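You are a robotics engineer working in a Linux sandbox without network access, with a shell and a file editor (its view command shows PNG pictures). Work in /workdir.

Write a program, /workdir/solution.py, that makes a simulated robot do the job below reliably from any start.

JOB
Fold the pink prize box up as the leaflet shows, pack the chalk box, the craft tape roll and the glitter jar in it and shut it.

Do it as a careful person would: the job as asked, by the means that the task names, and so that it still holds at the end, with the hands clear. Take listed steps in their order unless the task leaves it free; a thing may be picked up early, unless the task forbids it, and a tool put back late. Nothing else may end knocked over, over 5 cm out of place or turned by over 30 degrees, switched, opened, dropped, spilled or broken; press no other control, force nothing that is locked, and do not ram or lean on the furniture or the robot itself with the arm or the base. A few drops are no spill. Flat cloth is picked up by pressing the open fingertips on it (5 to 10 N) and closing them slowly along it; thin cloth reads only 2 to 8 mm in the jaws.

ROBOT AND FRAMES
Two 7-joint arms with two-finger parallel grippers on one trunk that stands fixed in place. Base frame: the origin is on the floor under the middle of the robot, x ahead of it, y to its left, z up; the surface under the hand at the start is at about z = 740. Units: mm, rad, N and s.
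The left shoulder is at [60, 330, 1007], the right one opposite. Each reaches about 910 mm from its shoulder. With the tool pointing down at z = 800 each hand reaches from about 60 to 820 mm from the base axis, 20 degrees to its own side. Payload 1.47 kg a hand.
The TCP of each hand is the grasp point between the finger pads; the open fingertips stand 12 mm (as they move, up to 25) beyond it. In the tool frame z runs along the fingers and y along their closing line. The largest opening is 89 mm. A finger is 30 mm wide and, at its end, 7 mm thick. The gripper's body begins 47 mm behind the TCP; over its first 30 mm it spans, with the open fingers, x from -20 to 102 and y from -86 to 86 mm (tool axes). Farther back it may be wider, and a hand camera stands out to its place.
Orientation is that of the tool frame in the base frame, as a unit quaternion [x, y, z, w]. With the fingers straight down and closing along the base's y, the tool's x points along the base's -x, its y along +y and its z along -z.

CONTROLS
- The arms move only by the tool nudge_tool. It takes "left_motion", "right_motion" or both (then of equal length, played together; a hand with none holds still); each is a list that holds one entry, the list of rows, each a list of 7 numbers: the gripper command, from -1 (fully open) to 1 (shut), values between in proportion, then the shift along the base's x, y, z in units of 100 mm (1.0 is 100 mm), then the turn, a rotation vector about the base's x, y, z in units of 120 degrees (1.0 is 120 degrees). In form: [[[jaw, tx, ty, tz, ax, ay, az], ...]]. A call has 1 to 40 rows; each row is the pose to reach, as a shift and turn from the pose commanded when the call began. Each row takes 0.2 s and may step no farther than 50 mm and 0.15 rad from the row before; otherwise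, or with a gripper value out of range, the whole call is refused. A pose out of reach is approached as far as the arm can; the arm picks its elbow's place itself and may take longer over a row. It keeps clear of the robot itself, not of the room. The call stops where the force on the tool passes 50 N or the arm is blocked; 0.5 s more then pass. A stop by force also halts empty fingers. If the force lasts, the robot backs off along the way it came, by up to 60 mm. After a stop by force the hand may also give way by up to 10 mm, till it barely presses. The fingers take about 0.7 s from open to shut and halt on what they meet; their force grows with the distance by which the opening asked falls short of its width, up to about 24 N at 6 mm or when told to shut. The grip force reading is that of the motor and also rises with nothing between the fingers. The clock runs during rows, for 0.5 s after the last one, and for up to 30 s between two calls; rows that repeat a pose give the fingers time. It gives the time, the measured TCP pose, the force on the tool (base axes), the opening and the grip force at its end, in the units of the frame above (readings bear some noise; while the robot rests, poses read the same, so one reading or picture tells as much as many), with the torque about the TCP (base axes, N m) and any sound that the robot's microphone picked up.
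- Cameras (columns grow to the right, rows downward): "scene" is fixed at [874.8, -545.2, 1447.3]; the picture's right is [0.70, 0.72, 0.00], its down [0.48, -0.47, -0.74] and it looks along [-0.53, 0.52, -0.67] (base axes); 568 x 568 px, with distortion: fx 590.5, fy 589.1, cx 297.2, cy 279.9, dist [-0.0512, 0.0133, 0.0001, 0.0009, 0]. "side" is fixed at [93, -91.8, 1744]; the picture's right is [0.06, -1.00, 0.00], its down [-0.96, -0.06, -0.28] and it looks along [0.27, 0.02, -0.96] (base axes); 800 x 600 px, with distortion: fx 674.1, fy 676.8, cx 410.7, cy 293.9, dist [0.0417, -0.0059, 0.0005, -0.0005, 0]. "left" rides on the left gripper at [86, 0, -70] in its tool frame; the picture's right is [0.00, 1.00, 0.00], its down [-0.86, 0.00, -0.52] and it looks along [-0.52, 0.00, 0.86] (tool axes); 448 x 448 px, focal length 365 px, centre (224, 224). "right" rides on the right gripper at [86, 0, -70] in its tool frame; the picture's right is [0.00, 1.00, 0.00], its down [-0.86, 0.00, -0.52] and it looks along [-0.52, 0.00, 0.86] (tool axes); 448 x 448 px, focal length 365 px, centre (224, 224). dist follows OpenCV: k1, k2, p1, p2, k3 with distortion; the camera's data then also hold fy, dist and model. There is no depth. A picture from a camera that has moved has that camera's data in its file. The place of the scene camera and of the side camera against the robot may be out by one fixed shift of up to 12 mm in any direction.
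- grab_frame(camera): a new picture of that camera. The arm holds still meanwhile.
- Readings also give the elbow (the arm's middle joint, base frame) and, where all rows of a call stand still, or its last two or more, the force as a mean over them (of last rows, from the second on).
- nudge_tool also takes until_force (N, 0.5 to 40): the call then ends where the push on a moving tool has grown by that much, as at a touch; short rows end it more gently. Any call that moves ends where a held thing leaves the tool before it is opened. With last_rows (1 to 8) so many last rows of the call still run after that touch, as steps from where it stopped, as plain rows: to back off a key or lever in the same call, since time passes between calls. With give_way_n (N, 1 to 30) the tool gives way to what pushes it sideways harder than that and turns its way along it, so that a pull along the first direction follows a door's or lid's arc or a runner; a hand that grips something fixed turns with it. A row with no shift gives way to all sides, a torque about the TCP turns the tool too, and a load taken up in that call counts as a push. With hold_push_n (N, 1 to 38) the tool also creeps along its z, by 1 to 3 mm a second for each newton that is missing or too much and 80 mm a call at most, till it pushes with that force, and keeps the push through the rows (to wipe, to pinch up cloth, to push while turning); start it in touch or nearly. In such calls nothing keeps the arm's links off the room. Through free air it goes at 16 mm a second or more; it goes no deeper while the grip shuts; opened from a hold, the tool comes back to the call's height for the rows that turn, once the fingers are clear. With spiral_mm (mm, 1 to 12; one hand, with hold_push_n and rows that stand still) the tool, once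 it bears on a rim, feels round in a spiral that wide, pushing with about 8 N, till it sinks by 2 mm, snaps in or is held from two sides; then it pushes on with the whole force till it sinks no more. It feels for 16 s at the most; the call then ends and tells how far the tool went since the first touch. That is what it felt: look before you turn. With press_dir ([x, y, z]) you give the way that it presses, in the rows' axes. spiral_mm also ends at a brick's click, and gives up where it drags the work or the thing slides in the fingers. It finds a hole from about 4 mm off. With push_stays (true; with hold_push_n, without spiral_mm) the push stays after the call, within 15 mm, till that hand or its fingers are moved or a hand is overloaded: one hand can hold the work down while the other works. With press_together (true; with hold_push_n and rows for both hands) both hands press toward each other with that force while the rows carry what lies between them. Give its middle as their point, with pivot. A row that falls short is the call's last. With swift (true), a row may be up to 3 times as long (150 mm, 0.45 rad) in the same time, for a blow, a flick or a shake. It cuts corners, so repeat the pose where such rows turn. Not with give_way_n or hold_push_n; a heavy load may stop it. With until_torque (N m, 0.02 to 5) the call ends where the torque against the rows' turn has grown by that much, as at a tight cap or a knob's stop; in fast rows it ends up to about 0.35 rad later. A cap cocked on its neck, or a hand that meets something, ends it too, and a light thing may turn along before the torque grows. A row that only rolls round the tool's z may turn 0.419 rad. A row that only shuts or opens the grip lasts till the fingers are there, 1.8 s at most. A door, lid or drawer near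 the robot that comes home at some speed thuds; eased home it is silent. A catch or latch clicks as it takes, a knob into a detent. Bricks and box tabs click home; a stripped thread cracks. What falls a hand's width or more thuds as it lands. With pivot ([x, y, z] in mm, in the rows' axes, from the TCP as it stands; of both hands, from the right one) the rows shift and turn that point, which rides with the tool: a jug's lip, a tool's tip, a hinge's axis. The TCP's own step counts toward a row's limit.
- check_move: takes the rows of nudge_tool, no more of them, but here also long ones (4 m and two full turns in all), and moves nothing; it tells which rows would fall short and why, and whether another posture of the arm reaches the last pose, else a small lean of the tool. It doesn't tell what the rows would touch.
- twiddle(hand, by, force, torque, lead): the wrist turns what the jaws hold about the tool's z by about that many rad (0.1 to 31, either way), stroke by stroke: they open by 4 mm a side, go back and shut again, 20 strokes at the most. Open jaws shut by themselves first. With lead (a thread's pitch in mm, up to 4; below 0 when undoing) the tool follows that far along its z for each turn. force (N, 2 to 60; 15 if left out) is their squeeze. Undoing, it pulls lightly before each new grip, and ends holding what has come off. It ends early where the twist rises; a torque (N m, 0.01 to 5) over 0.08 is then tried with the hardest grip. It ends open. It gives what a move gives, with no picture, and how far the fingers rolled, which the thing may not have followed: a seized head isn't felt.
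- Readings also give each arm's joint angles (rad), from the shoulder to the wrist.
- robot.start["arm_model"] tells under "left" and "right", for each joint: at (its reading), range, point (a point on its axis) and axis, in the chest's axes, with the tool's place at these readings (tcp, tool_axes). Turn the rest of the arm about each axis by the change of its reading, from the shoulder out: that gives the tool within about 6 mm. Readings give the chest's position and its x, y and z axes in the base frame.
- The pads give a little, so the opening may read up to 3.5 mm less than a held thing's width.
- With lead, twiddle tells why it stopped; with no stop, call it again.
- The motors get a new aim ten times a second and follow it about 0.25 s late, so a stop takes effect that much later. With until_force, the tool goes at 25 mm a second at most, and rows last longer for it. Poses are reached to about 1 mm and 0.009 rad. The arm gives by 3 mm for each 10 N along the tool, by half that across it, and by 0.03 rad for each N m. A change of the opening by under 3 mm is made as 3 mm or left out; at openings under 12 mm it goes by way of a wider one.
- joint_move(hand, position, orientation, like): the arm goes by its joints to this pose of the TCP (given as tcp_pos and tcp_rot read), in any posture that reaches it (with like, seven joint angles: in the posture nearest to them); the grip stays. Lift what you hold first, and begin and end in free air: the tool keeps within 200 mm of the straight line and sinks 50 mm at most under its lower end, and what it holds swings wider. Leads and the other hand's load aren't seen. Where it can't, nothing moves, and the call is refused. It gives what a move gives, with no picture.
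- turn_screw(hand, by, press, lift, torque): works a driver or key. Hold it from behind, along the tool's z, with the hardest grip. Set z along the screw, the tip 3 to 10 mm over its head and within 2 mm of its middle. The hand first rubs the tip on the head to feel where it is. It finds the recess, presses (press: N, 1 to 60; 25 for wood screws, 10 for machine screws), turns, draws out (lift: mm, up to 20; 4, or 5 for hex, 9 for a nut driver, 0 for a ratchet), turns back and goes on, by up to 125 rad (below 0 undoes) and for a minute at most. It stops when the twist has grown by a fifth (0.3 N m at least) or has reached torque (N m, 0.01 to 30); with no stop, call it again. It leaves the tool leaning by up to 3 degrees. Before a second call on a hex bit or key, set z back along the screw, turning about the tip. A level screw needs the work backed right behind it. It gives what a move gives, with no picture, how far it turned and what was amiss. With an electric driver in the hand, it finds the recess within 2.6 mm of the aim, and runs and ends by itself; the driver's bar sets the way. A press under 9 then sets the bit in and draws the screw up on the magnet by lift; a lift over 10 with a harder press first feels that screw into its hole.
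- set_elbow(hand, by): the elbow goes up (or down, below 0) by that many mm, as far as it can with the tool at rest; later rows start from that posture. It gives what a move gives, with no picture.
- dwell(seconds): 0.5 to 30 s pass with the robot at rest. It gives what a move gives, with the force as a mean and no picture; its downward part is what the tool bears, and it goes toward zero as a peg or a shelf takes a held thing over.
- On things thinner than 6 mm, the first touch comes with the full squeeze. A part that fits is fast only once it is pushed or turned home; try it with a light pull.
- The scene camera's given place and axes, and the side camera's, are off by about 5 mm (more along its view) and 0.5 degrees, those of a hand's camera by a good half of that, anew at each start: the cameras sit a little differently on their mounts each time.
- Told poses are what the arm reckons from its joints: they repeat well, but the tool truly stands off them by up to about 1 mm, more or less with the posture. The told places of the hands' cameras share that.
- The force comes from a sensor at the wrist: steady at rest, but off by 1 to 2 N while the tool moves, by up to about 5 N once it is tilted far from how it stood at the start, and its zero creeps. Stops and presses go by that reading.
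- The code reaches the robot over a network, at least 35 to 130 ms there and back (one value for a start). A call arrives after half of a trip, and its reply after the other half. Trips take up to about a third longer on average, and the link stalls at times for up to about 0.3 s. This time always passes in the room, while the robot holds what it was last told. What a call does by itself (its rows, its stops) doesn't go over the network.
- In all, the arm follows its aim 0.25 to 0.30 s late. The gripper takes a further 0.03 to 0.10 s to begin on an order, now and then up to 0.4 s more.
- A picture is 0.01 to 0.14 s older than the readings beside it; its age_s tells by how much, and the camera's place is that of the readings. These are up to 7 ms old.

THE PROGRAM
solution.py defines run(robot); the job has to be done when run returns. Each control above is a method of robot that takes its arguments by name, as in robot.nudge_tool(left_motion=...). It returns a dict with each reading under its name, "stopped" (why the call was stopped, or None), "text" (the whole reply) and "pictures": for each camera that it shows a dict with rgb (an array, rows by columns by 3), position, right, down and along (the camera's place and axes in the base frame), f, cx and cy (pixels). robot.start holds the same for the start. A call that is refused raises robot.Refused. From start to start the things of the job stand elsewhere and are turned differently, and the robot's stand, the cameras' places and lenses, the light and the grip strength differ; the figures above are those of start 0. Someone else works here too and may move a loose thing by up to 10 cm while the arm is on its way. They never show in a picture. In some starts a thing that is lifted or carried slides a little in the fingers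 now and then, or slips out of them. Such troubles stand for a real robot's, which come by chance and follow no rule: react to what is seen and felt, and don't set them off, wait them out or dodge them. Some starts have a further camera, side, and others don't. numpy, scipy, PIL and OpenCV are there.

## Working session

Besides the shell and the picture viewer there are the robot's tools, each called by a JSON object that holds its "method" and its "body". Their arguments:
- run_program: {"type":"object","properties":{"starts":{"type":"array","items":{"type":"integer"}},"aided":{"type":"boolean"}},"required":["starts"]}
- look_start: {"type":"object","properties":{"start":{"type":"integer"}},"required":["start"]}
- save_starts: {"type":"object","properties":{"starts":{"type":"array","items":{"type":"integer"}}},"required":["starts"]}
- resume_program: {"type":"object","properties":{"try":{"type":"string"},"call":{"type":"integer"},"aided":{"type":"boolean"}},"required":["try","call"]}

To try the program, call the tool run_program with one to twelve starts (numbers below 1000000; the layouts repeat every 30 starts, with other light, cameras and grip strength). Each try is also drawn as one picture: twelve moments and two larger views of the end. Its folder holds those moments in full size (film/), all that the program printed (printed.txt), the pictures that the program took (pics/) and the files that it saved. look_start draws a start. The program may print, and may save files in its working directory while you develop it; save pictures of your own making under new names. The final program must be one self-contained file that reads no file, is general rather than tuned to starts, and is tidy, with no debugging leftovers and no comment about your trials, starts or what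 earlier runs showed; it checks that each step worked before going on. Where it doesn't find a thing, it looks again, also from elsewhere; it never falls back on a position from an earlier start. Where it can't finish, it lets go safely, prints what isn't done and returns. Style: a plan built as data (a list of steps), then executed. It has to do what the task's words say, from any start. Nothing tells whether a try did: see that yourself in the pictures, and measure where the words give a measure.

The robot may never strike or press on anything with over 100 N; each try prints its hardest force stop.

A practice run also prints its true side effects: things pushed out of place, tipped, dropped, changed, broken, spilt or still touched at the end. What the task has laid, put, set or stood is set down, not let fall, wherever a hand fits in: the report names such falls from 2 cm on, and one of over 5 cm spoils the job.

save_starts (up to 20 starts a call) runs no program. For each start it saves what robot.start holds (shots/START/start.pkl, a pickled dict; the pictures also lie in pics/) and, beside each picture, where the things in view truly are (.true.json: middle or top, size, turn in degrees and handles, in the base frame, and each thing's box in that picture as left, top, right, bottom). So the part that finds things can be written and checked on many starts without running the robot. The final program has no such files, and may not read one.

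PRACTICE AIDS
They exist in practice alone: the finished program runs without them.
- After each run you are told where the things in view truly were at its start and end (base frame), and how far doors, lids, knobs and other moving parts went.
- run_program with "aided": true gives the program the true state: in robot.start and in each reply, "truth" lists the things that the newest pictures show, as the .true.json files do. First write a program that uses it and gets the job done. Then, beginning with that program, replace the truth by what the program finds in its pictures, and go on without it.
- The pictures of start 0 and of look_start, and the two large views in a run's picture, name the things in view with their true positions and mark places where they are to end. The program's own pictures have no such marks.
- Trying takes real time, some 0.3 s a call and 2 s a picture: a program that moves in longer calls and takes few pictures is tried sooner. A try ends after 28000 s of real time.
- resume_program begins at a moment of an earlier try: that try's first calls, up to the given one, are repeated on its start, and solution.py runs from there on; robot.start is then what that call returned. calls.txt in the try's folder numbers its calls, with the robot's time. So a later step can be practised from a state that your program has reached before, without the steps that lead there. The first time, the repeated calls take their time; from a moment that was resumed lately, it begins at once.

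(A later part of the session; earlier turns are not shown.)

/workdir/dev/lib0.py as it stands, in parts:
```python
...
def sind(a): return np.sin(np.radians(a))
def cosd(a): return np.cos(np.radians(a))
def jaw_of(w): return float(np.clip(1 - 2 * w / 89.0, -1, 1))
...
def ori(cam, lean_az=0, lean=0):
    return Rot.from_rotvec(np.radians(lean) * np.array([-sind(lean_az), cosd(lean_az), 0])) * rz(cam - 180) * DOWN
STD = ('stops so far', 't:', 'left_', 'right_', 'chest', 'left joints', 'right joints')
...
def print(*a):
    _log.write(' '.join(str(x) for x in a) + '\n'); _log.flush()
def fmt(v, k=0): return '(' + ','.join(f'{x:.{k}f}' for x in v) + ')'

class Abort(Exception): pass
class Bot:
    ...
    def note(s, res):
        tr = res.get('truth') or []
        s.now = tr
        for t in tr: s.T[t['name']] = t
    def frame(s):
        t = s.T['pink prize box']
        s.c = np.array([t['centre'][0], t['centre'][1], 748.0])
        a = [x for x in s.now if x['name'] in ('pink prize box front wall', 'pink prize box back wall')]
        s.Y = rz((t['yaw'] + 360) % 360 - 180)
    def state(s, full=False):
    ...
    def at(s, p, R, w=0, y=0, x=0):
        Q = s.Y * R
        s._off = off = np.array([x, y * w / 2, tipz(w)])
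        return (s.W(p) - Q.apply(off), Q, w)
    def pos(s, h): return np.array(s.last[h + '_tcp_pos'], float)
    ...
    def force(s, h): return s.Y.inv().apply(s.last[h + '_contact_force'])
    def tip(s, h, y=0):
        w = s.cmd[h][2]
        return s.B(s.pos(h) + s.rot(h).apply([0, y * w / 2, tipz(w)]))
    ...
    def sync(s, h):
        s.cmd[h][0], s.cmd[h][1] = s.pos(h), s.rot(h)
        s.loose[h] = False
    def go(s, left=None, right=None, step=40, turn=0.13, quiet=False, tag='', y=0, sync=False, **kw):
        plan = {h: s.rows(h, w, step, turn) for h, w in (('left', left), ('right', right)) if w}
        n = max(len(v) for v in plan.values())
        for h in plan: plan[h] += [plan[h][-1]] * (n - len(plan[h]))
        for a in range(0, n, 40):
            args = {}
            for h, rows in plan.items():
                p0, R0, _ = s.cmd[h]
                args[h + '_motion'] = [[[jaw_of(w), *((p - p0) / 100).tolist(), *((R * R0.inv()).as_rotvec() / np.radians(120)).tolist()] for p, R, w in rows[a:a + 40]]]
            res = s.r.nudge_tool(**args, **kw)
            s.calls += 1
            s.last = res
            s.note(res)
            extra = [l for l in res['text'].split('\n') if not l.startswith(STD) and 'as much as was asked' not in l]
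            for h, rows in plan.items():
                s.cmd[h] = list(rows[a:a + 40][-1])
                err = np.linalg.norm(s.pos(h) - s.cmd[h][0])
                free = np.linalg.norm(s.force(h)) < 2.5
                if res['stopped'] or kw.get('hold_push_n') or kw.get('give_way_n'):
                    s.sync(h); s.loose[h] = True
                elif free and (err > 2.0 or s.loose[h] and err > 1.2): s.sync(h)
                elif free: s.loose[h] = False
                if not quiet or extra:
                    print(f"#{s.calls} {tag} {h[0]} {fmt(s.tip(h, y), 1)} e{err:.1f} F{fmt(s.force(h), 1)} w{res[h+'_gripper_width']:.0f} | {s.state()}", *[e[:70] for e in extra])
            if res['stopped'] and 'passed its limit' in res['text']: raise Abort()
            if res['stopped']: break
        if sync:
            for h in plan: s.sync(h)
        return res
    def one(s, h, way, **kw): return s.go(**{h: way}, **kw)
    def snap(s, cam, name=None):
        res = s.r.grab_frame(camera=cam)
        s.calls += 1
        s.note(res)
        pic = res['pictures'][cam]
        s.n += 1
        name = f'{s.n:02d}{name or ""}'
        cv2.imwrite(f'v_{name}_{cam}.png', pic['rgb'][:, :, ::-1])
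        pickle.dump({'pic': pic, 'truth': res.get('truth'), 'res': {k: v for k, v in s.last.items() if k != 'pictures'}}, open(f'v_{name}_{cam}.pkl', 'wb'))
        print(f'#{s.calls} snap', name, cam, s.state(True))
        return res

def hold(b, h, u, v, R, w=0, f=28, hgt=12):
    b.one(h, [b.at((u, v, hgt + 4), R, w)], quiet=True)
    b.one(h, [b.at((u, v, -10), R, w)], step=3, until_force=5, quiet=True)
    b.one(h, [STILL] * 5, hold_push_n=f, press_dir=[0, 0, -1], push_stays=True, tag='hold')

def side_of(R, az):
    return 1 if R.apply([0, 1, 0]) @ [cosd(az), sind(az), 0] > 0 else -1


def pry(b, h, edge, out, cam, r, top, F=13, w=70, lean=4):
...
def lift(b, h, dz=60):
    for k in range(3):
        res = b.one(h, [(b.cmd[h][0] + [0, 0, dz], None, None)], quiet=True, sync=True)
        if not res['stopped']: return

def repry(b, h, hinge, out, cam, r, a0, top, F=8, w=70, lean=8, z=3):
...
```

```bash
cd /workdir && R=$(ls -d runs/*|tail -1); cut -c1-200 $R/log.txt
```

```text
#5 hold l (0.5,44.4,7.3) e1.1 F(-7.9,8.8,27.6) w0 | ~box=402,-148,749,y179,t0
#6 snap 01 scene ~box=402,-148,749,y179,t0
#11 edge r (-131.9,9.3,-0.7) e4.2 F(-11.5,1.8,4.2) w73 | ~box=403,-149,749,y179,t0
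#12 pry r (-115.6,7.2,30.6) e4.6 F(-10.8,-3.4,4.2) w72 | SR=40 ~box=407,-150,749,y180,t0
#14 under r (-135.9,9.3,2.2) e1.4 F(-0.1,0.4,0.0) w70 | SR=15
#15 edge r (-126.9,9.3,2.3) e8.1 F(-2.9,-0.5,0.7) w70 | 
#16 pry2 r (-115.1,9.3,23.2) e1.8 F(-5.7,1.0,0.6) w71 | SR=43
#17 in r (-92.0,9.9,32.3) e1.6 F(-3.8,1.2,1.3) w70 | SR=76
#18 90 r (-88.0,-3.8,35.6) e1.4 F(-2.9,1.9,0.2) w36 | SR=89 ~box=408,-150,749,y180,t0
#19 120 r (-69.8,-4.8,32.1) e0.8 F(-3.4,-0.2,2.1) w36 | SR=117
#20 128 r (-66.3,-5.1,30.2) e0.3 F(-3.5,-0.5,1.6) w36 | SR=124
#21 133 r (-63.1,-5.1,28.2) e0.7 F(-3.4,1.5,1.8) w36 | SR=130
#22 138 r (-61.2,-5.2,26.5) e0.7 F(-3.4,-0.2,2.7) w36 | SR=134
#24 back r (-103.6,-5.1,30.6) e1.8 F(-0.3,0.1,0.4) w36 | SR=80 ~box=408,-151,749,y180,t0
#25 up r (-107.8,-5.0,74.7) e2.2 F(-0.6,0.0,0.4) w36 | 
#30 edge r (132.2,9.7,4.6) e5.5 F(11.7,0.9,-0.5) w73 | SL=7
#31 pry r (113.1,9.4,37.3) e7.3 F(8.1,-0.4,5.2) w72 | SL=53
#33 under r (136.3,9.5,3.5) e1.4 F(-0.2,0.5,-0.6) w70 | SL=23
#34 edge r (127.7,9.2,4.6) e7.6 F(3.4,0.4,0.7) w71 | SL=25
#35 pry2 r (108.8,9.0,26.5) e5.3 F(4.2,0.5,0.5) w71 | SL=60
#36 in r (85.6,9.4,33.5) e1.6 F(3.3,0.4,0.3) w71 | SL=92
#37 90 r (87.6,-3.9,36.1) e1.3 F(1.9,1.8,-0.2) w36 | SL=90
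#38 120 r (71.2,-4.7,33.6) e1.3 F(3.7,1.2,0.1) w36 | SL=115
#39 128 r (66.3,-4.7,31.2) e1.2 F(2.4,0.8,1.9) w36 | SL=124
#40 133 r (63.5,-4.7,29.0) e1.0 F(1.7,0.5,2.9) w36 | SL=129
#41 138 r (61.5,-4.4,27.3) e1.4 F(2.1,0.3,2.7) w36 | SL=134
#42 back r (104.0,-5.3,30.0) e1.6 F(-0.3,0.3,-0.4) w36 | SL=69
#43 up r (107.9,-5.6,74.0) e2.3 F(-0.2,0.6,-0.3) w36 | 
#48 hold l (1.6,143.6,6.4) e2.5 F(-6.1,4.8,29.3) w74 | 
#49 snap 02 side SL=69 SR=80 ~box=408,-151,749,y180,t0
#51 down r (94.2,-106.2,22.3) e0.6 F(-0.6,0.4,0.2) w50 | 
#52 fork r (86.9,-106.7,22.5) e0.6 F(0.1,-0.8,-0.3) w5 | SL=87 bL=2 ~box=408,-152,750,y180,t0
#53 20 r (73.7,-104.0,22.3) e0.3 F(0.7,0.7,-0.4) w6 | SL=88 bL=19
   M (-0.06,-0.04,0.01)
#54 60 r (53.8,-87.7,22.3) e0.4 F(0.4,-0.4,0.2) w6 | SL=87 bL=60 ~box=409,-152,750,y180,t0
   M (-0.04,-0.05,-0.01)
#55 110 r (50.9,-55.9,21.9) e0.3 F(-0.3,0.2,-0.5) w6 | SL=78 bL=108 ~box=409,-152,749,y180,t0
   M (-0.07,-0.03,0.03)
#56 150 r (64.8,-32.6,20.3) e4.5 F(-2.3,7.3,0.0) w4 | B=1 F=-9 I=5 SL=85 T=3 bL=149 ~box=407,-152,754,y179,t2
   M (-0.26,0.14,0.15)
#57 80 r (47.1,-76.7,20.5) e2.8 F(-4.1,-1.4,-0.1) w3 | B=-1 F=0 I=0 SL=84 T=0 bL=81 ~box=410,-152,750,y-180,t0
   M (-0.01,0.12,-0.05)
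#58 off r (49.3,-74.5,75.5) e0.8 F(-0.2,0.5,-0.3) w25 | B=0 SL=69 bL=76
#60 snap 03 side SL=69 SR=80 ~box=410,-152,750,y-180,t0
#62 down r (-95.1,-106.3,22.1) e0.6 F(-0.2,0.6,0.1) w50 | 
#63 fork r (-86.5,-106.4,21.9) e0.1 F(-0.5,0.1,-0.3) w6 | SR=86 bR=3
#64 20 r (-73.7,-103.9,22.3) e0.5 F(-0.8,0.2,-0.1) w6 | SR=89 bR=19
   M (-0.05,-0.04,-0.01)
#65 60 r (-53.4,-87.4,22.3) e0.3 F(-0.8,-0.1,-0.6) w6 | SR=88 bR=59
   M (-0.05,-0.05,-0.02)
#66 110 r (-50.8,-55.7,22.6) e0.6 F(0.1,-0.1,0.0) w6 | SR=84 bR=108 ~box=410,-153,750,y-180,t0
   M (-0.04,-0.04,-0.01)
#67 150 r (-67.1,-35.2,21.5) e0.7 F(-0.3,3.5,-0.2) w8 | F=-2 I=1 SR=81 T=1 bR=145 ~box=411,-153,751,y-180,t1
   M (-0.04,-0.15,-0.13)
#68 80 r (-52.3,-52.7,22.4) e22.5 F(-0.5,0.6,-0.1) w6 | F=-1 SR=82 bR=113 ~box=411,-153,750,y-180,t0 stopped in row 6 (right hand): the held thing left the tool; the comma
   M (-0.12,-0.06,-0.01)
#69 off r (-49.1,-74.6,75.7) e0.9 F(-0.2,0.4,-0.5) w25 | SR=80 bR=74
#71 snap 04 scene F=-1 I=1 SL=69 SR=80 T=1 ~box=411,-153,750,y-180,t0
```

```bash
cd /workdir
python3 - <<'EOF'
s=open('dev/lib0.py').read()
old=s[s.index("        for a in range(0, n, 40):"):s.index("    def one(s, h")]
new='''        a = 0
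        while a < n:
            args = {}
            for h, rows in plan.items():
                p0, R0, _ = s.cmd[h]
                args[h + '_motion'] = [[[jaw_of(w), *((p - p0) / 100).tolist(), *((R * R0.inv()).as_rotvec() / np.radians(120)).tolist()] for p, R, w in rows[a:a + 40]]]
            res = s.r.nudge_tool(**args, **kw)
            s.calls += 1
            s.last = res
            s.note(res)
            extra = [l for l in res['text'].split('\\n') if not l.startswith(STD) and 'as much as was asked' not in l]
            for h, rows in plan.items():
                s.cmd[h] = list(rows[a:a + 40][-1])
                err = np.linalg.norm(s.pos(h) - s.cmd[h][0])
                free = np.linalg.norm(s.force(h)) < 2.5
                if res['stopped'] or kw.get('hold_push_n') or kw.get('give_way_n'):
                    s.sync(h); s.loose[h] = True
                elif free and (err > 2.0 or s.loose[h] and err > 1.2): s.sync(h)
                elif free: s.loose[h] = False
                if not quiet or extra:
                    print(f"#{s.calls} {tag} {h[0]} {fmt(s.tip(h, y), 1)} e{err:.1f} F{fmt(s.force(h), 1)} w{res[h+'_gripper_width']:.0f} | {s.state()}", *[e[:70] for e in extra])
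            if res['stopped'] and 'passed its limit' in res['text']: raise Abort()
            if res['stopped'] and 'held thing left' in res['text']:
                d = sum(np.array([np.linalg.norm(p - s.cmd[h][0]) / 50 + (R * s.cmd[h][1].inv()).magnitude() / 0.15 for p, R, w in rows[a:a + 40]]) for h, rows in plan.items())
                a += int(np.argmin(d))
                continue
            if res['stopped']: break
            a += 40
        if sync:
            for h in plan: s.sync(h)
        return res
'''
s=s.replace(old,new)
s+='''
def wait(b, t):
    while t > 0:
        b.last = b.r.dwell(seconds=min(t, 30)); b.calls += 1; t -= 30
        b.note(b.last)

def fold_ear(b, h, su, sv, cam0, top=142, t=0):
    b.frame()
    hinge = np.array([su * 86.5, sv * 68.5])
    turn = su * sv
    def P(a, z=22, w=6, du=0):
        d = np.array([-su * sind(a), sv * cosd(a)])
        return b.at((*(hinge + 38 * d + [su * du, 0]), z), ori(cam0 + turn * a), w)
    b.one(h, [P(0, 75, 50, 8)], quiet=True)
    b.one(h, [P(0, 22, 50, 8), P(0, 22, 30, 4)] + [P(0)] * 3, tag='fork')
    b.one(h, [P(a) for a in np.linspace(0, top, 21)[1:]], tag=top)
    wait(b, t)
    b.one(h, [P(a) for a in np.linspace(top, 85, 9)[1:]], tag=85)
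    b.one(h, [P(85, 22, 25), P(85, 75, 25)], tag='off')
'''
open('dev/lib0.py','w').write(s)
EOF
cat > dev/e7.py <<'EOF'

def main(b):
    lift(b, 'left', 80)
    b.sync('right')
    Rr = ori(-90, -90, 25)
    b.go(left=[b.at((86, 104, 110), ori(0), 50), b.at((86, 104, 110), ori(-90), 50)], right=[b.at((0, -140, 90), Rr, 70)], quiet=True)
    hold(b, 'right', 0, -140, Rr, 70)
    b.snap('scene')
    fold_ear(b, 'left', 1, 1, -90, t=10)
    b.one('left', [b.at((-86, 104, 110), ori(90), 50)], quiet=True)
    fold_ear(b, 'left', -1, 1, 90, t=40)
    lift(b, 'right', 80)
    b.frame()
    b.go(left=[b.at((0, 150, 100), ori(0), 70)], right=[b.at((0, -35, 90), Rr, 0)], quiet=True)
    hold(b, 'right', 0, -35, Rr, 0)
    b.snap('scene')
    N, y = pry(b, 'left', (0, 171.5), 90, 0, 99, 28, F=9)
    b.snap('scene')
    repry(b, 'left', (0, 72), 90, 0, 99.5, 9, 45, F=6)
    b.snap('scene')
    b.sync('left')
    def P(v, z, w=50, lean=4):
        R = ori(0, 90, lean)
        return b.at((0, v, z), R, w, side_of(R, 90))
    def A(a, r=86): return P(72 + r * cosd(a) + 1.5 * sind(a), 1.5 + r * sind(a) - 1.5 * cosd(a))
    b.one('left', [A(60), A(75)], step=6, tag='75', y=y)
    b.one('left', [A(90)], step=6, tag='90', y=y)
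    b.snap('scene')
    def C(a, r=36): return P(72 - r * sind(a), 51 + r * cosd(a), 30)
    for a in (15, 30, 45, 60, 75):
        b.one('left', [C(a)], step=4, tag=a, y=y)
    b.snap('scene')
    b.snap('left')
EOF
cat dev/lib0.py dev/e7.py > solution.py; tail -3 runs/016_start0/calls.txt
```

```text
69 143.5 s nudge_tool
70 145.6 s nudge_tool
71 145.7 s grab_frame
```

{"method": "resume_program", "body": {"try": "runs/016_start0", "call": 70, "aided": true}}

```text
start 0: the program ran to its end; ended at 276 s after 49 calls; force stops 0; side effects: prize is still touched; picture: runs/017_start0/film.png
truly, at the start (base frame, mm): pink prize box middle [402.0, -148.0, 749.0], turned 179.0 degrees; chalk box middle [289.0, 131.0, 758.0], turned 120.0 degrees; pink prize box inside top [402.0, -150.0, 751.0], turned 179.0 degrees; craft tape roll middle [384.0, 150.0, 758.0], turned -35.0 degrees; glitter jar middle [291.0, 49.0, 760.0], turned 150.0 degrees; pink prize box back wall middle [400.0, -244.0, 749.0], turned to -0.0 degrees (shut 90.0, open 0.0); pink prize box left back ear middle [510.0, -245.0, 749.0], turned to 0.0 degrees (shut 90.0, open 0.0); project board middle [401.0, -160.0, 744.0], turned -91.0 degrees; pink prize box left side middle [512.0, -150.0, 749.0], turned to 0.0 degrees (shut 90.0, open 0.0); pink prize box lid middle [398.0, -334.0, 749.0], turned to 0.0 degrees (shut 90.0, open 0.0); pink prize box left lid wing middle [499.0, -339.0, 749.0], turned to 0.0 degrees (shut 90.0, open 0.0); pink prize box right back ear middle [290.0, -241.0, 749.0], turned to 0.0 degrees (shut 90.0, open 0.0); pink prize box right side middle [291.0, -146.0, 749.0], turned to 0.0 degrees (shut 90.0, open 0.0); pink prize box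 right lid wing middle [298.0, -336.0, 749.0], turned to 0.0 degrees (shut 90.0, open 0.0); pink prize box front wall middle [403.0, -52.0, 749.0], turned to -0.0 degrees (shut 90.0, open 0.0); pink prize box lid flap middle [397.0, -420.0, 749.0], turned to 0.0 degrees (shut 90.0, open 0.0)
truly, at the end (base frame, mm): pink prize box middle [417.0, -153.0, 749.0], turned -180.0 degrees; chalk box middle [292.0, 130.0, 758.0], turned 120.0 degrees; pink prize box inside top [417.0, -155.0, 751.0], turned -180.0 degrees; craft tape roll middle [386.0, 149.0, 758.0], turned -35.0 degrees; glitter jar middle [293.0, 48.0, 760.0], turned 150.0 degrees; project board middle [404.0, -161.0, 744.0], turned -91.0 degrees; pink prize box back wall middle [418.0, -249.0, 749.0], turned to 0.0 degrees (shut 90.0, open 0.0); pink prize box right back ear middle [352.0, -229.0, 778.0], turned to 74.1 degrees (shut 90.0, open 0.0); pink prize box left back ear middle [488.0, -227.0, 781.0], turned to 75.9 degrees (shut 90.0, open 0.0); pink prize box right front ear middle [354.0, -83.0, 778.0], turned to 84.6 degrees (shut 90.0, open 0.0); pink prize box left front ear middle [484.0, -81.0, 782.0], turned to 84.2 degrees (shut 90.0, open 0.0); pink prize box right side middle [326.0, -154.0, 773.0], turned to 80.2 degrees (shut 90.0, open 0.0); pink prize box left side middle [512.0, -152.0, 772.0], turned to 69.0 degrees (shut 90.0, open 0.0); pink prize box front wall middle [416.0, -57.0, 750.0], turned to 1.9 degrees (shut 90.0, open 0.0); pink prize box wall top middle [416.0, -30.0, 751.0], turned to -0.0 degrees (shut 90.0, open 0.0); pink prize box lid middle [418.0, -339.0, 749.0], turned to -0.0 degrees (shut 90.0, open 0.0)
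truly, parts that move: pink prize box back wall turns from 90 (shut) to 0 (open) degrees: -0 at the start, -7.2 to 0.7 on the way, 0 at the end; pink prize box left back ear turns from 90 (shut) to 0 (open) degrees: 0 at the start, 0 to 148.9 on the way, 75.9 at the end; pink prize box left side turns from 90 (shut) to 0 (open) degrees: 0 at the start, 0 to 133.5 on the way, 69 at the end; pink prize box lid turns from 90 (shut) to 0 (open) degrees: 0 at the start, 0 to 5.5 on the way, -0 at the end; pink prize box left lid wing turns from 90 (shut) to 0 (open) degrees: 0 at the start, 0 to 0.1 on the way, 0.1 at the end; pink prize box right back ear turns from 90 (shut) to 0 (open) degrees: 0 at the start, -0.2 to 145.3 on the way, 74.1 at the end; pink prize box right side turns from 90 (shut) to 0 (open) degrees: 0 at the start, 0 to 134.2 on the way, 80.2 at the end; pink prize box right lid wing turns from 90 (shut) to 0 (open) degrees: 0 at the start, 0 to 0.1 on the way, 0.1 at the end
```

```bash
cd /workdir && R=$(ls -d runs/*|tail -1); echo $R; cut -c1-200 $R/log.txt
```

```text
runs/017_start0
#5 hold r (1.5,-139.4,6.7) e2.8 F(-6.8,3.0,29.2) w73 | F=-1 SL=69 bL=76 bR=74 ~box=411,-153,750,y-180,t0
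#6 snap 01 scene F=-1 SL=69 bL=76 bR=74 ~box=411,-153,750,y-180,t0
#8 fork l (86.4,107.5,23.1) e1.5 F(0.2,-1.2,0.0) w3 | F=0 I=1 SL=90 T=1
#9 142 l (63.1,37.8,23.3) e1.5 F(-0.9,-4.0,-0.1) w3 | B=-1 fL=142 lid=1 ~box=411,-153,750,y180,t0
#11 85 l (48.4,72.5,23.1) e1.3 F(-1.6,-2.1,1.1) w3 | fL=85 ~box=412,-153,750,y-180,t0
#12 off l (49.0,72.5,75.5) e1.0 F(0.2,-0.3,0.4) w25 | SL=69 fL=84
#15 fork l (-86.2,106.9,22.5) e0.8 F(-0.3,-0.4,0.0) w6 | SR=86 fR=3 ~box=412,-153,750,y180,t0
#16 142 l (-62.9,37.0,22.2) e1.9 F(1.1,-6.2,0.0) w4 | B=-7 F=1 SR=85 fR=142 lid=6 ~box=413,-153,752,y180,t2
#19 85 l (-46.5,72.6,23.1) e2.5 F(3.4,0.0,0.1) w3 | B=0 SR=86 fR=85 lid=1 ~box=414,-152,750,y180,t0
#20 off l (-48.3,72.5,75.9) e1.1 F(0.2,-0.7,0.4) w25 | SR=80 lid=0
#21  r (-0.8,-139.9,65.6) e21.2 F(-0.6,-0.1,-0.5) w71 |  stopped in row 2 (right hand): the held thing left the tool; the comma
#26 hold r (0.4,-36.5,7.8) e0.7 F(-9.8,-0.2,27.1) w0 | ~box=414,-152,749,y180,t0
#27 snap 02 scene F=1 I=1 SL=69 SR=80 T=1 bL=76 bR=74 fL=84 fR=85 ~box=414,-152,749,y180,t0
#32 edge l (0.8,170.4,-1.1) e2.7 F(-1.2,8.1,0.9) w72 | ~box=415,-153,749,y-180,t0
#33 pry l (1.1,154.3,46.0) e4.6 F(0.2,6.7,1.8) w72 | F=16 I=14 T=16
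#34 snap 03 scene F=16 I=14 SL=69 SR=80 T=16 bL=76 bR=74 fL=84 fR=85 ~box=416,-153,749,y-180,t0
#36 under l (0.5,174.2,2.1) e1.6 F(0.6,-0.3,0.0) w70 | F=2 I=0 T=0
#37 edge l (-0.4,170.2,2.1) e3.5 F(0.5,5.3,0.4) w72 | 
#38 pry2 l (0.1,139.2,57.7) e3.2 F(0.2,-0.2,0.1) w70 | I=-1
#39 snap 04 scene F=2 I=-1 SL=69 SR=80 bL=76 bR=74 fL=84 fR=85 ~box=416,-153,749,y-180,t0
#40 75 l (-0.2,95.5,84.2) e0.4 F(0.2,-0.3,0.1) w50 | 
#41 90 l (0.3,73.0,87.3) e0.5 F(0.3,-0.1,0.3) w50 | 
#42 snap 05 scene F=2 SL=69 SR=80 bL=76 bR=74 fL=84 fR=85 ~box=416,-153,749,y-180,t0
#43 15 l (0.2,62.3,85.3) e0.6 F(0.1,-0.2,0.1) w30 | ~box=417,-153,749,y-180,t0
#44 30 l (-0.3,54.0,81.8) e0.6 F(0.3,-0.2,0.1) w30 | 
#45 45 l (0.2,45.5,76.7) e1.1 F(0.2,-0.3,0.3) w30 | 
#46 60 l (-0.2,40.2,69.0) e0.7 F(0.2,-0.2,0.2) w30 | 
#47 75 l (0.8,37.2,61.4) e1.4 F(-0.3,2.3,3.0) w30 | 
#48 snap 06 scene F=2 SL=69 SR=80 bL=76 bR=74 fL=84 fR=85 ~box=417,-153,749,y-180,t0
#49 snap 07 left F=2 SL=69 SR=80 bL=76 bR=74 fL=84 fR=85 ~box=417,-153,749,y-180,t0
```

```bash
cd /workdir
sed -n '68,72p;94,100p' runs/017_start0/calls.txt; wc -l runs/017_start0/calls.txt
```

```text
68 141.3 s nudge_tool
69 143.5 s nudge_tool
70 145.6 s nudge_tool
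71 147.1 s nudge_tool
72 153.7 s nudge_tool
94 241.7 s nudge_tool
95 243.3 s nudge_tool
96 244.9 s nudge_tool
97 245.0 s grab_frame
98 246.5 s nudge_tool
99 247.5 s nudge_tool
100 249.3 s nudge_tool
119 runs/017_start0/calls.txt
```

```bash
cd /workdir && python3 - <<'EOF'
s=open('dev/lib0.py').read()
s=s.replace("""        b.last = b.r.dwell(""","""        b.last = b.r.dwell(""")
s=s.replace("""        s.n += 1
        name =""","""        s.n += 1
        if not hasattr(s, 'calls0'): s.calls0 = 0
        name =""")
open('dev/lib0.py','w').write(s)
EOF
cat > dev/e8.py <<'EOF'

def chain(F, TI, s=28):
    d = lambda a: np.array([cosd(a), sind(a)])
    return np.array([72, 1.5]) + 48 * d(F) + 6 * d(F + TI / 2) + s * d(F + TI) + 1.5 * d(F + TI - 90)

def main(b):
    b.cmd['left'][2] = 70
    b.snap('scene'); b.frame()
    N, y = pry(b, 'left', (0, 171.5), 90, 0, 97, 14, F=8)
    p0 = b.cmd['left'][0] - 3 * N
    def arc(a, r=95): return (p0 + (97 * cosd(14) - r * cosd(a)) * N + [0, 0, r * sind(a) - 97 * sind(14)], None, None)
    for a0, a1 in ((20, 30), (35, 45), (50, 62)):
        b.one('left', [arc(a) for a in np.linspace(a0, a1, 3)], step=6, tag=a1, y=y)
    wait(b, 3)
    b.snap('scene')
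    b.one('left', [(b.cmd['left'][0] - 60 * N + [0, 0, -10], None, None), (b.cmd['left'][0] - 80 * N + [0, 0, 30], None, None)], tag='off', y=y, sync=True)
    b.snap('scene'); b.frame()
    def P(c, lean, w=0):
        R = ori(0, 90, lean)
        return b.at((0, c[0] + 3, c[1]), R, w, -side_of(R, 90))
    b.one('left', [P((190, 80), 40), P((175, 35), 40)], tag='behind')
    for F, TI, lean in ((35, 5, 40), (60, 25, 25), (80, 40, 10), (92, 55, 5), (92, 75, 5), (92, 95, 5)):
        b.one('left', [P(chain(F, TI), lean)], step=6, tag=(F, TI))
    b.snap('scene')
    b.one('left', [P(chain(92, 95), 10, 45)], step=6, tag='open', y=-y)
    for F, TI, lean in ((92, 110, 10), (92, 125, 8), (90, 140, 5), (90, 155, 0), (90, 168, 0)):
        c = chain(F, TI)
        b.one('left', [P(c - [3, 0], lean, 75 - c[0])], step=5, tag=(F, TI), y=-y)
    b.snap('scene')
    b.one('left', [b.at((0, 69, 22), ori(0), 12)] + [b.at((0, 69, 22), ori(0), 0)] * 4, tag='pinch')
    print(b.last['text'])
    wait(b, 2)
    b.snap('scene')
    b.one('left', [b.at((0, 69, 22), ori(0), 30)] * 3, tag='open')
    b.one('left', [b.at((0, 69, 100), ori(0), 30)], tag='up')
    b.snap('left')
    b.snap('scene')
EOF
cat dev/lib0.py dev/e8.py > solution.py
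```

```text
(no output)
```

{"method": "resume_program", "body": {"try": "runs/017_start0", "call": 96, "aided": true}}

```text
start 0: the program ran to its end; ended at 296 s after 37 calls; force stops 0; side effects: prize is still touched; picture: runs/018_start0/film.png
truly, at the start (base frame, mm): pink prize box middle [402.0, -148.0, 749.0], turned 179.0 degrees; chalk box middle [289.0, 131.0, 758.0], turned 120.0 degrees; pink prize box inside top [402.0, -150.0, 751.0], turned 179.0 degrees; craft tape roll middle [384.0, 150.0, 758.0], turned -35.0 degrees; glitter jar middle [291.0, 49.0, 760.0], turned 150.0 degrees; pink prize box back wall middle [400.0, -244.0, 749.0], turned to -0.0 degrees (shut 90.0, open 0.0); pink prize box left back ear middle [510.0, -245.0, 749.0], turned to 0.0 degrees (shut 90.0, open 0.0); project board middle [401.0, -160.0, 744.0], turned -91.0 degrees; pink prize box left side middle [512.0, -150.0, 749.0], turned to 0.0 degrees (shut 90.0, open 0.0); pink prize box lid middle [398.0, -334.0, 749.0], turned to 0.0 degrees (shut 90.0, open 0.0); pink prize box left lid wing middle [499.0, -339.0, 749.0], turned to 0.0 degrees (shut 90.0, open 0.0); pink prize box right back ear middle [290.0, -241.0, 749.0], turned to 0.0 degrees (shut 90.0, open 0.0); pink prize box right side middle [291.0, -146.0, 749.0], turned to 0.0 degrees (shut 90.0, open 0.0); pink prize box right lid wing middle [298.0, -336.0, 749.0], turned to 0.0 degrees (shut 90.0, open 0.0); pink prize box front wall middle [403.0, -52.0, 749.0], turned to -0.0 degrees (shut 90.0, open 0.0); pink prize box lid flap middle [397.0, -420.0, 749.0], turned to 0.0 degrees (shut 90.0, open 0.0)
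truly, at the end (base frame, mm): pink prize box middle [418.0, -153.0, 749.0], turned -179.0 degrees; chalk box middle [292.0, 130.0, 758.0], turned 120.0 degrees; pink prize box inside top [418.0, -155.0, 751.0], turned -179.0 degrees; craft tape roll middle [387.0, 148.0, 758.0], turned -35.0 degrees; glitter jar middle [294.0, 48.0, 760.0], turned 150.0 degrees; project board middle [404.0, -161.0, 744.0], turned -91.0 degrees; pink prize box back wall middle [419.0, -249.0, 749.0], turned to 0.0 degrees (shut 90.0, open 0.0); pink prize box inner wall middle [417.0, -59.0, 817.0], turned to 27.9 degrees (shut 90.0, open 0.0); pink prize box right back ear middle [353.0, -229.0, 778.0], turned to 74.1 degrees (shut 90.0, open 0.0); pink prize box left back ear middle [489.0, -227.0, 781.0], turned to 75.8 degrees (shut 90.0, open 0.0); pink prize box wall top middle [417.0, -52.0, 791.0], turned to 28.8 degrees (shut 90.0, open 0.0); pink prize box right side middle [327.0, -154.0, 773.0], turned to 80.2 degrees (shut 90.0, open 0.0); pink prize box left side middle [513.0, -152.0, 772.0], turned to 69.0 degrees (shut 90.0, open 0.0); pink prize box front wall middle [417.0, -67.0, 769.0], turned to 52.2 degrees (shut 90.0, open 0.0); pink prize box right front ear middle [355.0, -83.0, 778.0], turned to 84.6 degrees (shut 90.0, open 0.0); pink prize box left front ear middle [485.0, -81.0, 782.0], turned to 84.4 degrees (shut 90.0, open 0.0)
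truly, parts that move: pink prize box back wall turns from 90 (shut) to 0 (open) degrees: -0 at the start, -7.2 to 0.2 on the way, 0 at the end; pink prize box left back ear turns from 90 (shut) to 0 (open) degrees: 0 at the start, 0 to 75.9 on the way, 75.8 at the end; pink prize box left side turns from 90 (shut) to 0 (open) degrees: 0 at the start, 0 to 89.8 on the way, 69 at the end; pink prize box lid turns from 90 (shut) to 0 (open) degrees: 0 at the start, 0 to 5.5 on the way, 0.1 at the end; pink prize box left lid wing turns from 90 (shut) to 0 (open) degrees: 0 at the start, 0 to 0.1 on the way, 0.1 at the end; pink prize box right back ear turns from 90 (shut) to 0 (open) degrees: 0 at the start, 0 to 74.2 on the way, 74.1 at the end; pink prize box right side turns from 90 (shut) to 0 (open) degrees: 0 at the start, 0 to 85.9 on the way, 80.2 at the end; pink prize box right lid wing turns from 90 (shut) to 0 (open) degrees: 0 at the start, 0 to 0.1 on the way, 0.1 at the end
```

```bash
cd /workdir && R=$(ls -d runs/*|tail -1); echo $R; cut -c1-200 $R/log.txt
```

```text
runs/018_start0
#1 snap 01 scene F=1 I=1 SL=69 SR=80 T=1 bL=76 bR=74 fL=84 fR=85 ~box=414,-152,749,y180,t0
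#6 edge l (0.8,170.6,-0.8) e2.4 F(-1.1,7.3,1.6) w72 | ~box=415,-153,749,y-180,t0
#7 pry l (1.4,166.7,22.1) e1.2 F(0.6,6.5,0.7) w72 | F=8 I=6 T=7
#8 30 l (1.4,156.1,46.6) e1.8 F(1.8,4.1,0.5) w72 | F=19 I=11 T=12
#9 45 l (1.5,140.3,66.9) e2.6 F(0.8,3.4,1.4) w71 | F=34 ~box=416,-153,749,y-180,t0
#10 62 l (0.7,115.7,83.8) e4.6 F(1.0,1.9,0.9) w71 | F=54 I=9 T=10
#12 snap 02 scene F=55 I=9 SL=69 SR=80 T=9 bL=76 bR=74 fL=84 fR=85 ~box=416,-153,749,y-180,t0
#13 off l (0.3,195.6,112.8) e0.9 F(0.3,-0.2,0.1) w70 | F=26 I=1 T=1
#14 snap 03 scene F=26 I=1 SL=69 SR=80 T=1 bL=76 bR=74 fL=84 fR=85 ~box=416,-153,749,y-180,t0
#15 behind l (0.0,177.5,35.3) e0.5 F(0.5,0.5,0.3) w0 | 
#16 (35, 5) l (1.0,146.1,53.6) e6.2 F(-3.1,11.6,9.9) w0 | F=27 I=15 T=15
#17 (60, 25) l (1.5,104.3,78.5) e2.4 F(1.1,2.0,3.2) w0 | F=50 I=12 T=35
#18 (80, 40) l (-0.5,69.5,80.6) e1.0 F(0.7,0.9,2.2) w0 | F=74 T=39 fR=86 ~box=417,-153,749,y-179,t0
#19 (92, 55) l (0.6,47.4,72.8) e1.8 F(-0.3,1.3,3.4) w0 | F=92 I=11 SL=70 T=38 fL=106 fR=100
#20 (92, 75) l (0.8,41.5,65.6) e4.0 F(0.6,0.1,5.7) w0 | F=93 I=13 SL=72 T=48 fL=113 fR=106
#21 (92, 95) l (0.9,39.0,59.4) e8.2 F(-1.4,2.5,11.7) w0 | I=22 SL=75 T=52 fL=119 fR=107
#22 snap 04 scene F=93 I=22 SL=75 SR=80 T=52 bL=76 bR=74 fL=119 fR=107 ~box=417,-153,749,y-179,t0
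#23 open l (0.9,38.0,57.0) e6.1 F(0.1,-0.4,8.3) w46 | I=21 SL=77 SR=82 T=56 fL=121 fR=108
#24 (92, 110) l (1.1,34.2,54.3) e11.4 F(-2.5,1.8,15.1) w38 | I=25 SL=79 T=57 fL=123
#25 (92, 125) l (1.2,37.2,52.1) e15.9 F(-5.2,4.4,23.4) w35 | F=92 I=35 SL=82 SR=83 T=54 fL=125
#26 (90, 140) l (1.4,41.3,50.5) e19.9 F(-7.4,6.6,30.4) w30 | I=45 SL=85 SR=84 T=49
#27 (90, 155) l (1.2,44.1,49.5) e24.6 F(-8.1,3.2,34.9) w28 | I=50 SL=86 T=47 fL=126 fR=107
#28 (90, 168) l (1.5,47.7,49.5) e28.3 F(-8.5,2.2,38.6) w27 | SL=87
#29 snap 05 scene F=92 I=50 SL=87 SR=84 T=47 bL=76 bR=74 fL=126 fR=107 ~box=417,-153,749,y-179,t0
#30 pinch l (1.5,56.8,50.0) e30.4 F(-8.5,1.1,41.0) w25 | SL=88 SR=85 T=48
t: 287.1
left_tcp_pos: [417.2, -95.7, 823.0]
left_tcp_rot: [1.0, 0.002, 0.005, 0.011]
left_contact_force: [-8.5, 1.1, 41.0]
left_mean force: [-8.67, 1.04, 40.91]
left_moment: [-0.05, 0.39, 0.25]
left_gripper_width: 25.2
left_grip_force: 20.9
left_joint angles: [0.635, 0.461, 0.258, 1.887, -0.152, 0.791, 0.974]
left_elbow: [194.0, 215.1, 1247.2]
right_tcp_pos: [418.4, -199.5, 778.4]
right_tcp_rot: [0.692, -0.689, -0.148, -0.155]
right_contact_force: [-4.0, -1.2, 26.6]
right_mean force: [-4.04, -1.13, 26.69]
right_still pressing with: 28
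right_moment: [-0.14, 0.09, -0.05]
right_gripper_width: 0.0
right_grip_force: 18.3
right_joint angles: [-0.168, 0.106, 0.386, 2.594, 0.869, 0.506, 1.0]
right_elbow: [142.0, -324.1, 1293.1]
left joints allow a turn about the tool's z of: [4.538, -2.793]
chest position: [-1.0, 0.3, 1007.0]
chest axes: [[1.0, 0.0, 0.0012], [0.0, 1.0, -0.0003], [-0.0012, 0.0003, 1.0]]
#32 snap 06 scene F=91 I=50 SL=89 SR=85 T=50 bL=76 bR=74 fL=126 fR=107 ~box=417,-153,749,y-179,t0
#33 open l (3.0,58.2,48.1) e28.0 F(-6.2,1.1,37.4) w33 | I=51 SL=86 SR=83 T=49 fL=110 fR=97 ~box=418,-153,749,y-179,t0
#34 up l (0.5,68.9,99.6) e0.7 F(0.3,-0.3,0.4) w28 | F=52 I=28 SL=69 SR=80 T=29 fL=84 fR=85 stopped in row 2 (left hand): the held thing left the tool; the comman
#35 up l (-0.2,68.6,99.8) e0.6 F(0.3,-0.2,-0.1) w30 | 
#36 snap 07 left F=52 I=28 SL=69 SR=80 T=29 bL=76 bR=74 fL=84 fR=85 ~box=418,-153,749,y-179,t0
#37 snap 08 scene F=52 I=28 SL=69 SR=80 T=29 bL=76 bR=74 fL=84 fR=85 ~box=418,-153,749,y-179,t0
```

```bash
cd /workdir
cat > dev/e9.py <<'EOF'

def raise_side(b, sg, v0=10):
    out = 0 if sg > 0 else 180
    N, y = pry(b, 'right', (sg * 134.5, v0), out, -90, 47, 42)
    repry(b, 'right', (sg * 86.5, v0), out, -90, 47.5, 17, 46)
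    b.one('right', [(b.cmd['right'][0] + 10 * N + [0, 0, 7], None, None), (b.cmd['right'][0] + 18 * N + [0, 0, 11], None, None)], step=4, tag='in', y=y, sync=True)
    b.frame()
    def P(u, z, w=36, lean=4):
        R = ori(-90, out, lean)
        return b.at((sg * u, v0 - 15, z), R, w, side_of(R, out))
    def A(a, r=38): return P(86.5 + r * cosd(a) + 1.5 * sind(a), 1.5 + r * sind(a) - 1.5 * cosd(a))
    b.one('right', [A(90, 36), A(105), A(120), A(135, 39)], step=5, tag='135', y=y)
    for a, r in ((142, 39), (148, 38), (153, 37), (158, 36), (162, 35)):
        b.one('right', [A(a, r)], step=3, tag=a, y=y)
        if b.T['pink prize box ' + ('left' if sg > 0 else 'right') + ' side']['now'] >= 149: break
    wait(b, 10)
    print('   ', b.state(True), fmt(b.force('right'), 1))
    b.one('right', [A(a) for a in (140, 120, 100, 80)], step=8, tag='back', y=y)
    b.one('right', [P(100, 75)], tag='up', y=y)

def chain(F, TI, s=28):
    d = lambda a: np.array([cosd(a), sind(a)])
    return np.array([72, 1.5]) + 48 * d(F) + 6 * d(F + TI / 2) + s * d(F + TI) + 1.5 * d(F + TI - 90)

def front(b):
    N, y = pry(b, 'left', (0, 171.5), 90, 0, 97, 14, F=8)
    p0 = b.cmd['left'][0] - 3 * N
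    def arc(a, r=94): return (p0 + (97 * cosd(14) - r * cosd(a)) * N + [0, 0, r * sind(a) - 97 * sind(14)], None, None)
    b.one('left', [arc(a) for a in np.linspace(20, 72, 8)], step=6, tag=72, y=y)
    wait(b, 5)
    b.one('left', [(b.cmd['left'][0] - 60 * N + [0, 0, -10], None, None), (b.cmd['left'][0] - 80 * N + [0, 0, 30], None, None)], tag='off', y=y, sync=True)
    b.snap('scene'); b.frame()
    def P(c, lean, w=0):
        R = ori(0, 90, lean)
        return b.at((0, c[0] + 3, c[1]), R, w, -side_of(R, 90))
    b.one('left', [P((180, 80), 45), P((170, 32), 45)], tag='behind')
    for F, TI, lean in ((30, 0, 45), (45, 10, 40), (60, 25, 30), (80, 40, 15), (91, 55, 5), (91, 75, 5), (91, 95, 5)):
        b.one('left', [P(chain(F, TI, 30), lean)], step=6, tag=(F, TI))
    b.one('left', [P(chain(91, 95), 10, 45)], step=6, tag='open', y=-y)
    for F, TI, lean in ((91, 110, 10), (91, 125, 8), (90, 140, 5), (90, 155, 0), (90, 168, 0)):
        c = chain(F, TI)
        b.one('left', [P(c - [3, 0], lean, 75 - c[0])], step=5, tag=(F, TI), y=-y)
    b.snap('scene')
    b.one('left', [b.at((0, 69, 22), ori(0), 12)] + [b.at((0, 69, 22), ori(0), 0)] * 4, tag='pinch')
    wait(b, 2)
    b.one('left', [b.at((0, 69, 22), ori(0), 30)] * 3, tag='open')
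    b.one('left', [b.at((0, 69, 100), ori(0), 30)], tag='up')
    b.snap('left')
    b.snap('scene')

def main(b):
    b.go(left=[((420, 250, 1050), ori(-90), 0), (None, ori(0), 0), (None, ori(80), 0)], right=[((330, -330, 1050), ori(90), 70), (None, ori(0), 70), (None, ori(-90), 70)], quiet=True)
    L = ori(90, 90, 25)
    b.go(left=[b.at((0, 45, 150), L, 0)], quiet=True)
    hold(b, 'left', 0, 45, L, 0)
    b.snap('scene')
    raise_side(b, -1)
    b.frame()
    raise_side(b, 1)
    lift(b, 'left', 70)
    b.go(left=[b.at((0, 105, 90), L, 50)], right=[b.at((86, -104, 120), ori(0), 40), b.at((86, -104, 120), ori(90), 40)], quiet=True)
    hold(b, 'left', 0, 105, L, 50)
    b.snap('side')
    fold_ear(b, 'right', 1, -1, 90, 136, 5)
    b.one('right', [b.at((-86, -104, 120), ori(0), 40), b.at((-86, -104, 120), ori(-90), 40)], quiet=True)
    b.snap('side')
    fold_ear(b, 'right', -1, -1, -90, 136, 5)
    Rr = ori(-90, -90, 25)
    b.one('right', [b.at((0, -160, 110), Rr, 50)], quiet=True)
    lift(b, 'left', 80)
    b.go(left=[b.at((86, 104, 110), ori(0), 50), b.at((86, 104, 110), ori(-90), 50)], right=[b.at((0, -130, 90), Rr, 50)], quiet=True)
    hold(b, 'right', 0, -130, Rr, 50)
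    b.snap('scene')
    fold_ear(b, 'left', 1, 1, -90, 136, 5)
    b.one('left', [b.at((-86, 104, 110), ori(90), 50)], quiet=True)
    fold_ear(b, 'left', -1, 1, 90, 136, 5)
    lift(b, 'right', 80)
    b.frame()
    b.go(left=[b.at((0, 150, 100), ori(0), 70)], right=[b.at((0, -35, 90), Rr, 0)], quiet=True)
    hold(b, 'right', 0, -35, Rr, 0)
    b.snap('scene'); b.frame()
    front(b)
EOF
cat dev/lib0.py dev/e9.py > solution.py
```

```text
(no output)
```

{"method": "run_program", "body": {"starts": [0], "aided": true}}

```text
start 0: the program ran to its end; ended at 259 s after 124 calls; force stops 0; side effects: prize is still touched; picture: runs/019_start0/film.png
truly, at the start (base frame, mm): pink prize box middle [402.0, -148.0, 749.0], turned 179.0 degrees; chalk box middle [289.0, 131.0, 758.0], turned 120.0 degrees; pink prize box inside top [402.0, -150.0, 751.0], turned 179.0 degrees; craft tape roll middle [384.0, 150.0, 758.0], turned -35.0 degrees; glitter jar middle [291.0, 49.0, 760.0], turned 150.0 degrees; pink prize box back wall middle [400.0, -244.0, 749.0], turned to -0.0 degrees (shut 90.0, open 0.0); pink prize box left back ear middle [510.0, -245.0, 749.0], turned to 0.0 degrees (shut 90.0, open 0.0); project board middle [401.0, -160.0, 744.0], turned -91.0 degrees; pink prize box left side middle [512.0, -150.0, 749.0], turned to 0.0 degrees (shut 90.0, open 0.0); pink prize box lid middle [398.0, -334.0, 749.0], turned to 0.0 degrees (shut 90.0, open 0.0); pink prize box left lid wing middle [499.0, -339.0, 749.0], turned to 0.0 degrees (shut 90.0, open 0.0); pink prize box right back ear middle [290.0, -241.0, 749.0], turned to 0.0 degrees (shut 90.0, open 0.0); pink prize box right side middle [291.0, -146.0, 749.0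], turned to 0.0 degrees (shut 90.0, open 0.0); pink prize box right lid wing middle [298.0, -336.0, 749.0], turned to 0.0 degrees (shut 90.0, open 0.0); pink prize box front wall middle [403.0, -52.0, 749.0], turned to -0.0 degrees (shut 90.0, open 0.0); pink prize box lid flap middle [397.0, -420.0, 749.0], turned to 0.0 degrees (shut 90.0, open 0.0)
truly, at the end (base frame, mm): pink prize box middle [417.0, -155.0, 749.0], turned -180.0 degrees; chalk box middle [292.0, 130.0, 758.0], turned 120.0 degrees; pink prize box inside top [417.0, -157.0, 751.0], turned -180.0 degrees; craft tape roll middle [386.0, 148.0, 758.0], turned -35.0 degrees; glitter jar middle [293.0, 48.0, 760.0], turned 150.0 degrees; project board middle [404.0, -161.0, 744.0], turned -91.0 degrees; pink prize box back wall middle [417.0, -251.0, 749.0], turned to 0.1 degrees (shut 90.0, open 0.0); pink prize box left back ear middle [480.0, -228.0, 776.0], turned to 77.8 degrees (shut 90.0, open 0.0); pink prize box right back ear middle [355.0, -229.0, 776.0], turned to 77.5 degrees (shut 90.0, open 0.0); pink prize box left side middle [506.0, -154.0, 774.0], turned to 84.2 degrees (shut 90.0, open 0.0); pink prize box right side middle [328.0, -155.0, 774.0], turned to 84.4 degrees (shut 90.0, open 0.0); pink prize box right front ear middle [356.0, -80.0, 776.0], turned to 76.4 degrees (shut 90.0, open 0.0); pink prize box left front ear middle [477.0, -79.0, 776.0], turned to 75.7 degrees (shut 90.0, open 0.0); pink prize box front wall middle [416.0, -59.0, 750.0], turned to 0.3 degrees (shut 90.0, open 0.0); pink prize box wall top middle [416.0, -32.0, 750.0], turned to -0.4 degrees (shut 90.0, open 0.0); pink prize box lid middle [418.0, -341.0, 750.0], turned to -0.0 degrees (shut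 90.0, open 0.0)
truly, parts that move: pink prize box back wall turns from 90 (shut) to 0 (open) degrees: -0 at the start, -0.1 to 0.1 on the way, 0.1 at the end; pink prize box left back ear turns from 90 (shut) to 0 (open) degrees: 0 at the start, -27.9 to 134.2 on the way, 77.8 at the end; pink prize box left side turns from 90 (shut) to 0 (open) degrees: 0 at the start, 0 to 146.7 on the way, 84.2 at the end; pink prize box lid turns from 90 (shut) to 0 (open) degrees: 0 at the start, 0 to 0.1 on the way, -0 at the end; pink prize box left lid wing turns from 90 (shut) to 0 (open) degrees: 0 at the start, 0 to 0.1 on the way, 0.1 at the end; pink prize box right back ear turns from 90 (shut) to 0 (open) degrees: 0 at the start, -52.9 to 133.8 on the way, 77.5 at the end; pink prize box right side turns from 90 (shut) to 0 (open) degrees: 0 at the start, 0 to 152.9 on the way, 84.4 at the end; pink prize box right lid wing turns from 90 (shut) to 0 (open) degrees: 0 at the start, 0 to 0.1 on the way, 0.1 at the end
```

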